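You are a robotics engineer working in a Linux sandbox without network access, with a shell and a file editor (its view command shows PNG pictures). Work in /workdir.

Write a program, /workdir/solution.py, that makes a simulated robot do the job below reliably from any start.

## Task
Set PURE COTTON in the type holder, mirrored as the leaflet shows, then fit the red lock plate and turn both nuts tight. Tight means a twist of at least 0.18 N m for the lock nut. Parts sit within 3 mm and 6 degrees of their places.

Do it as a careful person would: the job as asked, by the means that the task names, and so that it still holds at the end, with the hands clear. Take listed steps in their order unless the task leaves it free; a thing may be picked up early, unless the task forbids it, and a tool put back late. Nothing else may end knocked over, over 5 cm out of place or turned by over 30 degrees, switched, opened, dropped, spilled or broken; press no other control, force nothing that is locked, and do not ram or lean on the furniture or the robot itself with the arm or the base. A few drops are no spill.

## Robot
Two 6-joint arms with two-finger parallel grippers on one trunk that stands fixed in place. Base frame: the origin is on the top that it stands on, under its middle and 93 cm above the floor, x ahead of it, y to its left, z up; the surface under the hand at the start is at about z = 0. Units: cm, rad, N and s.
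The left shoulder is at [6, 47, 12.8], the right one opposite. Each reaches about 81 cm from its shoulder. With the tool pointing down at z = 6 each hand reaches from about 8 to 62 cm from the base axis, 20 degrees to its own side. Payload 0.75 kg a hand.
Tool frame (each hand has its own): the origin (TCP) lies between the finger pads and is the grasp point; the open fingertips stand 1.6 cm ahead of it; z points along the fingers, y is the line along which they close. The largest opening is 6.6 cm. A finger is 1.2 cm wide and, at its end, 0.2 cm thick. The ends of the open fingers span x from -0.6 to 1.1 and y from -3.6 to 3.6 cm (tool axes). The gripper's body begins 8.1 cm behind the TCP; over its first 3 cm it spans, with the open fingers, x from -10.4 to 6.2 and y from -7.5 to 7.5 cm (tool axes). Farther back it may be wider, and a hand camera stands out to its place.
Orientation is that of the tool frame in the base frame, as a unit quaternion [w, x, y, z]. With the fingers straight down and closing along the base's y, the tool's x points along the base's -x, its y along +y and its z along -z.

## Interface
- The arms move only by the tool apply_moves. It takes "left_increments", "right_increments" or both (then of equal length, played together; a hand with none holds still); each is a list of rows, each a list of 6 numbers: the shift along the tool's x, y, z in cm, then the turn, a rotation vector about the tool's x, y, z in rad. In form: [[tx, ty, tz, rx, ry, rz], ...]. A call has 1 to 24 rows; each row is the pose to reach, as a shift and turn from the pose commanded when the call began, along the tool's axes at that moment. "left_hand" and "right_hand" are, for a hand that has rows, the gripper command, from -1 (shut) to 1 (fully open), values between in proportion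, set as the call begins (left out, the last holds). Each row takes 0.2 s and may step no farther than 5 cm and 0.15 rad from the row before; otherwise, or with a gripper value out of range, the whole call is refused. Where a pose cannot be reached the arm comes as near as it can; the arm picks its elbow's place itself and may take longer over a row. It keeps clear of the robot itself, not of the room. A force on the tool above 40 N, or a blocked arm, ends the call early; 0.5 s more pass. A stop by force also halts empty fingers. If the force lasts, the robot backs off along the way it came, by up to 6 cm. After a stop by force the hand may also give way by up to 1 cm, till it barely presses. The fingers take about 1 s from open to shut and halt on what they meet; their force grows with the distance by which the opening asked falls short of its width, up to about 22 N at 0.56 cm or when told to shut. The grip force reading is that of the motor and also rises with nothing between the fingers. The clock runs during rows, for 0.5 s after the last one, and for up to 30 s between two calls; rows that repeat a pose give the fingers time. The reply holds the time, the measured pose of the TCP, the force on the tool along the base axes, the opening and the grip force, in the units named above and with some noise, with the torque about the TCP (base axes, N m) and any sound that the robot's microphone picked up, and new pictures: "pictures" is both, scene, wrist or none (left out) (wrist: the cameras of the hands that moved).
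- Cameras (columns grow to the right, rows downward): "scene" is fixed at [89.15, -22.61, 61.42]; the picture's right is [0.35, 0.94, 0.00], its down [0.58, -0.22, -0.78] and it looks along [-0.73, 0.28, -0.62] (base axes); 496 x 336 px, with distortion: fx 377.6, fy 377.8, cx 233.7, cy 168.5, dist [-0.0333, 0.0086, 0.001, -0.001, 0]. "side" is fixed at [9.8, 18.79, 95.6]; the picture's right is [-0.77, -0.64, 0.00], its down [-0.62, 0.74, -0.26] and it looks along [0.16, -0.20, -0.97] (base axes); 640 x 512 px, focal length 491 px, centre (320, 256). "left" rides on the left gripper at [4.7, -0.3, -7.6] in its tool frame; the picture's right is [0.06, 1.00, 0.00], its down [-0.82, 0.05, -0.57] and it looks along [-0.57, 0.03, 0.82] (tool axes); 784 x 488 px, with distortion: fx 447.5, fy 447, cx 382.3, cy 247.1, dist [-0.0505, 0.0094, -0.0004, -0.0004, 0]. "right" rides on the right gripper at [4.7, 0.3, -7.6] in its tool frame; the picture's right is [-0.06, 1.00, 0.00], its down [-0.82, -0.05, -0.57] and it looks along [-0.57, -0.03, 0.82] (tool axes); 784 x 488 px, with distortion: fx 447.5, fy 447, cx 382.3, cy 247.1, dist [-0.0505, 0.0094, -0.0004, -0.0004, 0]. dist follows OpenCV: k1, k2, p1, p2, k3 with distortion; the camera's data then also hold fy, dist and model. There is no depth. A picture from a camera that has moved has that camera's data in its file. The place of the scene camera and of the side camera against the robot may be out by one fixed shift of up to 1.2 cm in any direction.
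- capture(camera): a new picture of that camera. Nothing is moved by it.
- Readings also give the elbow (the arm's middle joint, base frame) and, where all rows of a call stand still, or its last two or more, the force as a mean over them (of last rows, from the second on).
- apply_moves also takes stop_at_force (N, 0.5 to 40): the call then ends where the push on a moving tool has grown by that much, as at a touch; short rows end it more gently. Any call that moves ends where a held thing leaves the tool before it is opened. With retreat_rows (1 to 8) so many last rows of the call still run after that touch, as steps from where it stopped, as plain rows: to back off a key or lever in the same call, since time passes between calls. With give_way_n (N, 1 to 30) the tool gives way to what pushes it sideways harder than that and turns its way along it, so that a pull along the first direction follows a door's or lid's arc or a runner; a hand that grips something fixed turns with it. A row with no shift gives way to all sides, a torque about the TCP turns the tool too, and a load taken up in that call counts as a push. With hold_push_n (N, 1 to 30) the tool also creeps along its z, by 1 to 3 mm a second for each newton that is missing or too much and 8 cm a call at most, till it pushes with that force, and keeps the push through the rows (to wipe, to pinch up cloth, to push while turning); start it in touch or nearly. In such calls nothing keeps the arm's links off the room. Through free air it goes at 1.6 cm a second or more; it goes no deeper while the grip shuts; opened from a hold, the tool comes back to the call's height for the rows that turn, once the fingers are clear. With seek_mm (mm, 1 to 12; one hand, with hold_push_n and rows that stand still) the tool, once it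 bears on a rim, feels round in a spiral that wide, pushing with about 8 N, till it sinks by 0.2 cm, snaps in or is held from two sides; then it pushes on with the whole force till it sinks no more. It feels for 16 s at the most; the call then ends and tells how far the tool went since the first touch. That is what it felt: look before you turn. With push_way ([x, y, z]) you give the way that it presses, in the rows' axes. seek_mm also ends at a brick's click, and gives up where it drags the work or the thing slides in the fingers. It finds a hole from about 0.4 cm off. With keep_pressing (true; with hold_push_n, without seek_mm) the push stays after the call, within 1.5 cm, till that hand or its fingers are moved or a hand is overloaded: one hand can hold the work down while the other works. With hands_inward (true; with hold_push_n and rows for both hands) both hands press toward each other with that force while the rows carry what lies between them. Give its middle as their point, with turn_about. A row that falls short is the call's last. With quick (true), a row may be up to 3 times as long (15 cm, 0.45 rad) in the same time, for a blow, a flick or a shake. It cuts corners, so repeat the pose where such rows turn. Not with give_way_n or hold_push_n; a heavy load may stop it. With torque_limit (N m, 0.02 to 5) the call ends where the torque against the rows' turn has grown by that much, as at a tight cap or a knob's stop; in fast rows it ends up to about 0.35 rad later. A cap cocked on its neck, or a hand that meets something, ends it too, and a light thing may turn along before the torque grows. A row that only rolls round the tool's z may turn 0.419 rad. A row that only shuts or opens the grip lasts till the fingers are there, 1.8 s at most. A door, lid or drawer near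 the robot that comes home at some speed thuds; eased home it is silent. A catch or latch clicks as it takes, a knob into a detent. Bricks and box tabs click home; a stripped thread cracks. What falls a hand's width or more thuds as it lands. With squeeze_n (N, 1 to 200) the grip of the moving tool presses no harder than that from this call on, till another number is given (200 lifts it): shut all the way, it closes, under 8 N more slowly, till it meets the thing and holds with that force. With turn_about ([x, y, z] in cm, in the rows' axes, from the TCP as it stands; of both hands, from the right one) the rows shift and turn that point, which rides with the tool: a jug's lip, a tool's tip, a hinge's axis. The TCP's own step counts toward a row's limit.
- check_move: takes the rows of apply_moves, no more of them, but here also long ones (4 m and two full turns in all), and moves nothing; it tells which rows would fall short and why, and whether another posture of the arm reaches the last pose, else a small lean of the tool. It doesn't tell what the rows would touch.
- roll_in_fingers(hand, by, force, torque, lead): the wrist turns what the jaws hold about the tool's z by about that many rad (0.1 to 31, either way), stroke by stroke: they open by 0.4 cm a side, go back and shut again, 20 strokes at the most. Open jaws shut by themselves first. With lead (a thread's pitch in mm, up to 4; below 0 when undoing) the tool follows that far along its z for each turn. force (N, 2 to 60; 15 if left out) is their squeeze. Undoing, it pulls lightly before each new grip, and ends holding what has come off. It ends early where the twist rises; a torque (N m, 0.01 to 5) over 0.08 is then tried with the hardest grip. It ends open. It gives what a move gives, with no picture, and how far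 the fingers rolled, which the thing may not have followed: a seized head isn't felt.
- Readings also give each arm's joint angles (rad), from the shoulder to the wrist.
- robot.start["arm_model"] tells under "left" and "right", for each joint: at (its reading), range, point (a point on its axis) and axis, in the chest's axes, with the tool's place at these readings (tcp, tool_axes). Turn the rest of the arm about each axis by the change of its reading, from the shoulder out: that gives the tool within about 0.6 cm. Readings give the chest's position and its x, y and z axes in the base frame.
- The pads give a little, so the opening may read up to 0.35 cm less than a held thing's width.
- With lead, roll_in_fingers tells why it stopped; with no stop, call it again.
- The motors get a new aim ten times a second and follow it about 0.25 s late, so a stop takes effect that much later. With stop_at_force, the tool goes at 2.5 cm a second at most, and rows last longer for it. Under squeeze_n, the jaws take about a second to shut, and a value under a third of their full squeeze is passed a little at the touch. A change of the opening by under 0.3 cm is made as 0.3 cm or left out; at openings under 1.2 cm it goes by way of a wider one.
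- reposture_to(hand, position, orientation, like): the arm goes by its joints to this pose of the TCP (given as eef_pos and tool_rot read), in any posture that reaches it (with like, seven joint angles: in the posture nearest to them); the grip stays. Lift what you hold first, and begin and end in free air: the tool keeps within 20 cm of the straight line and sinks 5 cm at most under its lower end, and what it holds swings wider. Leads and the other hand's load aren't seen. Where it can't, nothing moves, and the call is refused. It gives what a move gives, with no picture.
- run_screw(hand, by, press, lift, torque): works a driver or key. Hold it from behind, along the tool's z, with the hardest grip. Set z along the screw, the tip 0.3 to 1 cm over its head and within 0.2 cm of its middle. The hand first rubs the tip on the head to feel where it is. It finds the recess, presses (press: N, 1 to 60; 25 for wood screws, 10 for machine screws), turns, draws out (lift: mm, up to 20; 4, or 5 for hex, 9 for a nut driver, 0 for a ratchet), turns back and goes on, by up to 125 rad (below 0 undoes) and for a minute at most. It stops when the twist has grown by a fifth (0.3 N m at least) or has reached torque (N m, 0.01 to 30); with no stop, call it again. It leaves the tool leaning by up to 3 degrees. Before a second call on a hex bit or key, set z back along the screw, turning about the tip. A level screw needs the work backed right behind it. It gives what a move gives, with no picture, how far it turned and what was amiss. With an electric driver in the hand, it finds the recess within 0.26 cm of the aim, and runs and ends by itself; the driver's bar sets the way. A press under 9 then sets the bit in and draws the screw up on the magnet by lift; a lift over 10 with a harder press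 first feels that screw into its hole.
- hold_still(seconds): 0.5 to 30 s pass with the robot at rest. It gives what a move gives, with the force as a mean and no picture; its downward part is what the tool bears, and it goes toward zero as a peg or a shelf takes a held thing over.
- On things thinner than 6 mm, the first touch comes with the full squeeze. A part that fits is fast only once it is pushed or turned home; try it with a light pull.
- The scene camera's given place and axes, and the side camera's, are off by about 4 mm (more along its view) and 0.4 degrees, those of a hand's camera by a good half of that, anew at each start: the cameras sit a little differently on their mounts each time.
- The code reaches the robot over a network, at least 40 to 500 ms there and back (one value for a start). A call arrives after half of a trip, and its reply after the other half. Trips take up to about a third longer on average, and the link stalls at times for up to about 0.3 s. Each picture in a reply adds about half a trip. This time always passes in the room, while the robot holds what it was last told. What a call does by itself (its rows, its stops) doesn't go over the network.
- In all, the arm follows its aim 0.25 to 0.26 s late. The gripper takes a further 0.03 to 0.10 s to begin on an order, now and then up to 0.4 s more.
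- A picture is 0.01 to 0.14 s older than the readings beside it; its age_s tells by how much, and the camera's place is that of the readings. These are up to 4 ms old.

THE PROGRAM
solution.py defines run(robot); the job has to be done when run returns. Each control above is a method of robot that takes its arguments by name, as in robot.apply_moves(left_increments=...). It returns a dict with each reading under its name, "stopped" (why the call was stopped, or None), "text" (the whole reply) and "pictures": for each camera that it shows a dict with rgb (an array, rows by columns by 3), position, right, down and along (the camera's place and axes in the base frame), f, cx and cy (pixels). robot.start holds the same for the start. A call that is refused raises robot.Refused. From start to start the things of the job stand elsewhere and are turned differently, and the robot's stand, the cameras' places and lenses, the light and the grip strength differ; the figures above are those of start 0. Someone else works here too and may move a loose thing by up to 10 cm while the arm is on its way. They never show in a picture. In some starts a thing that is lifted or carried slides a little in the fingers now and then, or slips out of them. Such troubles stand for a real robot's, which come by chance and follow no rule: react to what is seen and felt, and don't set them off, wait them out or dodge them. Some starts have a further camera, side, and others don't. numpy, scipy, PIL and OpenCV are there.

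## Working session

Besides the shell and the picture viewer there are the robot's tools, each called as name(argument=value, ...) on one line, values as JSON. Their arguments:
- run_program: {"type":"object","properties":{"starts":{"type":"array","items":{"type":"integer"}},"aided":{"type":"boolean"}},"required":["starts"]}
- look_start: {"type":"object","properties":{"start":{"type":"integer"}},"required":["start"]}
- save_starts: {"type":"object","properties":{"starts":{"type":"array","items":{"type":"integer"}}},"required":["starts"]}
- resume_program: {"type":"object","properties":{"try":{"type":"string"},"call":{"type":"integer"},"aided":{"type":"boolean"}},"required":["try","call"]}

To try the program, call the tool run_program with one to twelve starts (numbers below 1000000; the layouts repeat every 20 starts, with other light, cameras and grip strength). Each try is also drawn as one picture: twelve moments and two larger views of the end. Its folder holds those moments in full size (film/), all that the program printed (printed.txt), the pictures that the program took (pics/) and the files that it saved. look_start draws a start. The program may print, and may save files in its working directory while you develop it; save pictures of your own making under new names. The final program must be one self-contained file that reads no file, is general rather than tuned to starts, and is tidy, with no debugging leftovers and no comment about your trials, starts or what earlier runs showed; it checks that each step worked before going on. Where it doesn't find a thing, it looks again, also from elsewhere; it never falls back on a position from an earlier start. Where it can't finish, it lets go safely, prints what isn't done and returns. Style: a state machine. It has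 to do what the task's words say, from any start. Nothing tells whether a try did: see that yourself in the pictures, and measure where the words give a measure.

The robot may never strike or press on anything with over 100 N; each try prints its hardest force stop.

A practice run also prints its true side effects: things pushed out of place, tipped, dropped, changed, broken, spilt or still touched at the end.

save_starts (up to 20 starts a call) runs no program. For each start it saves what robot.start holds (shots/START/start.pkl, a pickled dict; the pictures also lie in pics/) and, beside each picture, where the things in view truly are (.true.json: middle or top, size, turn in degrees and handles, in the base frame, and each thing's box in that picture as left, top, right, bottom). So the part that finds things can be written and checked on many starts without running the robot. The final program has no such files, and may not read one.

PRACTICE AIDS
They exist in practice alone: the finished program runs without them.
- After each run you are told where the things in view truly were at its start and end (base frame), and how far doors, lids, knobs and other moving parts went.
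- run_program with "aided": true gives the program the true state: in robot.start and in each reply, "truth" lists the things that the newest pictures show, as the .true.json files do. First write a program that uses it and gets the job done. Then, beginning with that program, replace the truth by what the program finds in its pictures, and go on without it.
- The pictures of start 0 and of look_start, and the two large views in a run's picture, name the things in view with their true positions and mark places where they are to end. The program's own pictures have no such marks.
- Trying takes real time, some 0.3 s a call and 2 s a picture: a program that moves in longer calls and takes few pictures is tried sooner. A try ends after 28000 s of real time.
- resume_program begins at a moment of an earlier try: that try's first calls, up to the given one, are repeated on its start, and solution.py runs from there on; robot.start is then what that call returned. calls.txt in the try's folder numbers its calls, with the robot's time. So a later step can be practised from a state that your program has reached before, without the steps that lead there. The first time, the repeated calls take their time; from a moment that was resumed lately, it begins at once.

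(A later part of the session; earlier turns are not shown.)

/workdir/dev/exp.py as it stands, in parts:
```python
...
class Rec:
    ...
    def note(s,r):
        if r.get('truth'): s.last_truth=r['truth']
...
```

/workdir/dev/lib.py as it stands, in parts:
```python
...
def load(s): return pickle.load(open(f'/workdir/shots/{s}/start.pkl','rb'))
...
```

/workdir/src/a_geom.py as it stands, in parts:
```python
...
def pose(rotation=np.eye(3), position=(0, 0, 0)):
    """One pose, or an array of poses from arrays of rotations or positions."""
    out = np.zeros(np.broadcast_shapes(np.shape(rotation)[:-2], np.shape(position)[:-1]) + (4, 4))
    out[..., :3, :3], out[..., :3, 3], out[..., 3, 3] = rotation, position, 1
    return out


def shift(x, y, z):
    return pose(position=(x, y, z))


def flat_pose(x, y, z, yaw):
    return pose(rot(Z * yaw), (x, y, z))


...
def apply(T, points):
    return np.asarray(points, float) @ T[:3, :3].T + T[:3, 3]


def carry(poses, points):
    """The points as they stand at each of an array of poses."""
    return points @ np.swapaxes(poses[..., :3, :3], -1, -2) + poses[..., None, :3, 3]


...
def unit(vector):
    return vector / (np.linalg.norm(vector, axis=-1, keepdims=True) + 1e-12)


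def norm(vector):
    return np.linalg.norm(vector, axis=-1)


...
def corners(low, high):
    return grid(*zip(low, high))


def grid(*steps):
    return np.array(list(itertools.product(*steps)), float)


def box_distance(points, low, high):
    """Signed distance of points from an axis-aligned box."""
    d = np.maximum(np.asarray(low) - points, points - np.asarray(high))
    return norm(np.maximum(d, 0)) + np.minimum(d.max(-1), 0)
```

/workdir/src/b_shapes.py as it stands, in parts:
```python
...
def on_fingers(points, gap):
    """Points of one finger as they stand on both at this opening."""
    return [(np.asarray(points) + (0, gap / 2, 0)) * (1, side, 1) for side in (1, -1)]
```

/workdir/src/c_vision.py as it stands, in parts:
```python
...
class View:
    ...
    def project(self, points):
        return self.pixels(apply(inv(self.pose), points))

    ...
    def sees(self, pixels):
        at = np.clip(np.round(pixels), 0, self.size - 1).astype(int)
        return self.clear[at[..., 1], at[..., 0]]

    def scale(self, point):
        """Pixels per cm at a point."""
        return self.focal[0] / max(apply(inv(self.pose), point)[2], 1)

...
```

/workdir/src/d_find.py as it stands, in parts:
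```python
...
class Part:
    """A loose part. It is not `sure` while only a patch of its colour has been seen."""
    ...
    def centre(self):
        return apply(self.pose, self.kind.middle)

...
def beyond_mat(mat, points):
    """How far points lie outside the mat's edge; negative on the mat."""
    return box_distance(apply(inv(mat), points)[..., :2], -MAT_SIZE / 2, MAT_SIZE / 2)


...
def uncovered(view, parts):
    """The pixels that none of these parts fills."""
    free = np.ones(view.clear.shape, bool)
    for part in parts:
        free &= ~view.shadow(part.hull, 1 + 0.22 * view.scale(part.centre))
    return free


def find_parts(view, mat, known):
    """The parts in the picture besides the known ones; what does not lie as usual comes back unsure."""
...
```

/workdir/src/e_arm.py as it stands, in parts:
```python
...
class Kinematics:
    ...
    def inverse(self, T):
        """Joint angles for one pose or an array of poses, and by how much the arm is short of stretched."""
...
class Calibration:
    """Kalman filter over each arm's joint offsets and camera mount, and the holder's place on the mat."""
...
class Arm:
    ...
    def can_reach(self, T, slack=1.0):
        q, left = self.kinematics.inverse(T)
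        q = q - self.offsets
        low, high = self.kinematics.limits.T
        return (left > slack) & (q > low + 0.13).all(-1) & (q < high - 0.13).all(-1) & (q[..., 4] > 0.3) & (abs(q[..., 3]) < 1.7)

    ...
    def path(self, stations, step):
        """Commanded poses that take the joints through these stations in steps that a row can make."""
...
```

```bash
cd /workdir; cat > src/f_bench.py <<'EOF'
# ---------------------------------------------------------------- what lies where

class Place:
    """Where a part belongs, in the holder's frame.

    `entry` is how high above it the part begins to be guided, `after` the places to be filled first,
    and `neighbour` the type that this one stands against.
    """

    def __init__(self, kind, T, entry, after=(), neighbour=None):
        self.kind, self.pose, self.entry, self.after, self.neighbour = kind, T, entry, list(after), neighbour
        self.filled = self.tight = False


def list_places():
    places = []
    for names, side in ROWS:
        x, row = WALL_X, []
        for name in names:
            width = TYPES[name].size[0]
            row.append(Place(TYPES[name], shift(x + width / 2, side * ROW_Y, FLOOR), RAIL - FLOOR, row, row[-1] if row else None))
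            x += width
        places += row
    plate = Place(PLATE, shift(STUD_X - PLATE_HOLE_X, 0, FLOOR), STUD_TOP - FLOOR, places)
    top = FLOOR + PLATE.size[2]
    return places + [plate] + [Place(NUT, shift(STUD_X, side * STUD_Y, top), STUD_TOP - top, [plate]) for side in (1, -1)]


class Terrain:
    """Heights of everything on the table, for keeping the hand clear of it."""
    CELL, LOW, COUNT = 0.25, np.array([-20., -70.]), np.array([440, 560])

    def __init__(self, mat, solids):
        spots = np.stack(np.meshgrid(*(low + self.CELL * np.arange(count) for low, count in zip(self.LOW, self.COUNT)), [0.]), -1)[:, :, 0]
        x, y, _ = np.moveaxis(apply(inv(mat), spots), -1, 0)
        far, left, right = x - MAT_SIZE[0] / 2, y - MAT_SIZE[1] / 2, -y - MAT_SIZE[1] / 2
        self.height = np.float32(np.maximum.reduce([
            MAT_TOP * (beyond_mat(mat, spots) < 0),
            np.clip(2 * (far - 3.6), 0, 40),                    # the leaflet
            10.5 * (left > 2.2) * (far > -11),                  # the stack of paper
            3.6 * (right > 4.8), 6.6 * (right > 6.4),           # the tools beside the mat
            6 * (norm(spots) < 5), 99 * (norm(spots) < 2.5)]))  # the robot's trunk
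        for points in solids:
            mask = np.zeros(self.height.shape, np.uint8)
            cv2.fillConvexPoly(mask, cv2.convexHull(np.int32(np.round((points[:, :2] - self.LOW) / self.CELL * 16))), 1, cv2.LINE_8, 4)
            np.maximum(self.height, mask * np.float32(points[:, 2].max()), out=self.height)
        self._widened = {}

    def over(self, points, margin):
        """How high points are over the highest thing within a margin of them."""
        if margin not in self._widened:
            size = 2 * int(margin / self.CELL) + 1
            self._widened[margin] = cv2.dilate(self.height, cv2.getStructuringElement(cv2.MORPH_ELLIPSE, (size, size)))
        at = np.clip(np.round((points[..., :2] - self.LOW) / self.CELL), 0, self.COUNT - 1).astype(int)
        return points[..., 2] - self._widened[margin][at[..., 1], at[..., 0]]

    def hand_fits(self, tools, gaps, fingers=FINGER_POINTS):
        """Whether the hand has room at these poses, to work between things."""
        fingers = np.vstack([points for gap in gaps for points in on_fingers(fingers, gap)])
        return (self.over(carry(tools, BODY_POINTS), 1).min(-1) > 0.8) & (self.over(carry(tools, fingers), 0.25).min(-1) > 0.1)

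    def headroom(self, tools, gap, load=None):
        """How high the hand and its load pass over things."""
        points = np.vstack([BODY_POINTS, *on_fingers(FINGER_POINTS, gap)] + ([load.hull] if load else []))
        return self.over(carry(tools, points), 1.5).min(-1)


class Bench:
    """The mat, the holder with its places, and the loose parts."""

    def __init__(self, mat, calibration):
        self.mat, self.calibration = mat, calibration
        self.places, self.parts, self.foreign = list_places(), [], []
        self.holder_known = False

    @property
    def holder(self):
        return self.calibration.holder()

    def set_parts(self, holder=None):
        holder = self.holder if holder is None else holder
        return [Part(place.kind, holder @ place.pose) for place in self.places if place.filled]

    def open_places(self):
        return [place for place in self.places if not place.filled and all(other.filled for other in place.after)]

    def on_holder(self, part):
        inside = box_distance(apply(inv(self.holder), part.centre)[:2], -HOLDER_SIZE / 2, HOLDER_SIZE / 2) < 0.3
        return inside and part.centre[2] > MAT_TOP + FLOOR * 0.8

    def terrain(self, without=None):
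        solids = [part.hull for part in self.parts + self.foreign + self.set_parts() if part is not without]
        if self.holder_known:
            studs = [((STUD_X - 0.4, y - 0.4, 0), (STUD_X + 0.4, y + 0.4, STUD_TOP)) for y in (STUD_Y, -STUD_Y)]
            solids += [apply(self.holder, corners(*box)) for box in HOLDER.boxes + studs]
        return Terrain(self.mat, solids)

    def observe(self, view, known=None):
        """Bring the list of loose parts up to date with a picture."""
        known = self.set_parts() if known is None else known
        seen = find_parts(view, self.mat, known)
        free = uncovered(view, known) & view.clear

        def same(old, new):
            apart = norm(view.project(old.centre) - view.project(new.centre)) / view.scale(old.centre)
            return (old.kind is PLATE) == (new.kind is PLATE) and apart < (5 if old.kind is PLATE else 1.7)

        seen = [new for new in seen if new.sure or not any(same(old, new) for old in self.foreign)]
        for old in list(self.parts):
            matches = [new for new in seen if same(old, new)]
            if any(new.sure > old.sure or (new.sure == old.sure and new.distance < old.distance + 2) for new in matches):
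                self.parts.remove(old)
            elif matches:
                seen = [new for new in seen if new not in matches]
            elif view.sees(view.project(old.hull)).all():
                shadow = view.shadow(old.hull)
                if free[shadow].all() and (view.brass | view.red)[shadow].mean() < 0.15:
                    self.parts.remove(old)
        self.parts += seen


EOF
cat > src/g_plan.py <<'EOF'
# ---------------------------------------------------------------- choosing grips and viewpoints

DOWN = np.diag([-1., 1, -1])
ATTITUDES = np.array([rot(Z * yaw) @ DOWN @ rot(Y * pitch) @ rot(X * lean)
                      for yaw, pitch, lean in grid(range(0, 360, 15), range(-24, 49, 12), range(-30, 31, 15)) * DEG])
APPROACH = shift(0, 0, -5)

# `part` has the pose in which it is to be thought of, and `hold` is that pose in the tool frame.
Grip = collections.namedtuple('Grip', 'arm part hold opening fitting cost')
Plan = collections.namedtuple('Plan', 'grip place spot cost')


def viewpoints(arm, terrain, targets, distance):
    """Tool poses in which the camera has one of the targets in free sight, and its lines of sight."""
    mount = arm.mount()
    ray = mount[:3, :3] @ unit(np.array([0, -0.26, 1]))
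    tools = pose(ATTITUDES, np.reshape(targets, (-1, 1, 3)) - ATTITUDES @ (mount[:3, 3] + ray * distance)).reshape(-1, 4, 4)
    tools = tools[arm.can_reach(tools)]
    sight = carry(tools, mount[:3, 3] + np.outer(np.linspace(0, distance - 5, 8), ray))
    tools = tools[(terrain.headroom(tools, arm.FULL_GAP, arm.load) > 2.5) & (terrain.over(sight, 0).min(-1) > 0)]
    return tools, tools[:, :3, :3] @ ray


def grips_of(bench, arms, part):
    """All ways to take hold of a part that are in reach and leave the hand room."""
    terrain, kind = bench.terrain(without=part), part.kind
    tools, notes = [], []
    for (k, axis), sign in itertools.product(enumerate(kind.closings), (1, -1)):
        y = part.pose[:3, :3] @ axis * sign
        if abs(y[2]) < 0.5:
            down = unit(y * y[2] - Z)
            width = np.ptp(kind.hull @ axis)
            for pitch, skew in grid(range(-40, 41, 10), (0, -20, 20)) * DEG:
                z = rot(y * pitch) @ down
                tip = part.centre + down * (kind.depth + 0.3 * (kind.depth == 0 and not part.upright) - 0.53 * abs(np.sin(pitch)))
                if not skew or kind not in (NUT, PLATE):
                    tools.append(pose(rot(down * skew) @ np.c_[np.cross(y, z), y, z], tip) @ shift(*-TIP))
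                    notes.append((k < kind.fitting and not skew, skew, down, width, 3 * abs(pitch) + 4 * pitch ** 2 + 15 * abs(skew)))
    grips = []
    if tools:
        tools = np.array(tools)
        width = max(note[3] for note in notes)
        for arm in arms:
            todo = arm.can_reach(tools) & arm.can_reach(tools @ APPROACH, 0.3)
            for room, dearer in ((2., 0), (1.1, 3)):
                opening = min(width + room, arm.FULL_GAP)
                fits = todo & terrain.hand_fits(tools, (width + 0.5, opening)) & terrain.hand_fits(tools @ shift(0, 0, -2), [opening])
                for n in np.flatnonzero(fits):
                    fitting, skew, down, _, cost = notes[n]
                    settled = pose(rot(down * skew) @ part.pose[:3, :3], part.centre) @ shift(*-kind.middle)
                    grips.append(Grip(arm, part, inv(tools[n]) @ part.pose, opening, fitting and part.upright, cost + dearer))
                todo &= ~fits
    return grips


EOF
python3 - <<'EOF'
import sys; sys.path.insert(0,'/workdir/dev')
from lib import *
import json
# reach of vertical tool over studs
for s in range(20):
    st=load(s); link=type('L',(),{'reading':st}); cal=Calibration()
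    T=json.load(open(f'/workdir/shots/{s}/pics/000_scene.true.json'))['things']; h=[t for t in T if 'holder' in t['name']][0]
    H=flat_pose(*h['centre'][:2],MAT_TOP,h['yaw']*DEG); out=[]
    for y in(2.8,-2.8):
        p=apply(H,(7.2,y,4)); out.append([round(float(Arm(side,link,cal).kinematics.inverse(pose(DOWN,p))[1]),1) for side in('right','left')])
    print(s,out,p)
EOF
```

```text
0 [[7.9, 9.5], [6.3, 6.7]] [29.76  0.21  5.12]
1 [[8.3, -2.5], [11.4, 0.1]] [31.2  -6.6   5.12]
2 [[3.8, 17.2], [1.6, 16.0]] [23.57  7.92  5.12]
3 [[5.8, 10.4], [0.8, 15.5]] [25.42  8.19  5.12]
4 [[8.3, -2.4], [11.4, 0.1]] [31.2  -6.6   5.12]
5 [[15.1, -4.6], [18.0, -2.6]] [ 26.2  -11.6    5.12]
6 [[10.6, -10.5], [13.9, -7.4]] [ 35.56 -12.97   5.12]
7 [[15.1, -4.6], [18.0, -2.6]] [ 26.2  -11.6    5.12]
8 [[15.1, -4.6], [18.0, -2.6]] [ 26.2  -11.6    5.12]
9 [[8.3, -2.5], [11.4, 0.1]] [31.2  -6.6   5.12]
10 [[15.1, -4.6], [18.0, -2.6]] [ 26.2  -11.6    5.12]
11 [[11.2, -0.3], [14.9, 0.6]] [26.43 -8.06  5.12]
12 [[8.3, -2.4], [11.4, 0.1]] [31.2  -6.6   5.12]
13 [[8.2, 1.4], [13.6, -1.5]] [30.32 -8.79  5.12]
14 [[7.4, 0.4], [12.8, -2.9]] [32.64 -9.27  5.12]
15 [[16.3, -4.9], [19.4, -3.2]] [ 25.05 -12.59   5.12]
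16 [[8.3, -2.5], [11.4, 0.1]] [31.2  -6.6   5.12]
17 [[16.4, 0.1], [17.7, 2.4]] [19.61 -8.17  5.12]
18 [[0.3, 8.9], [-2.1, 5.3]] [39.32  4.63  5.12]
19 [[15.1, -4.6], [18.0, -2.6]] [ 26.2  -11.6    5.12]
```

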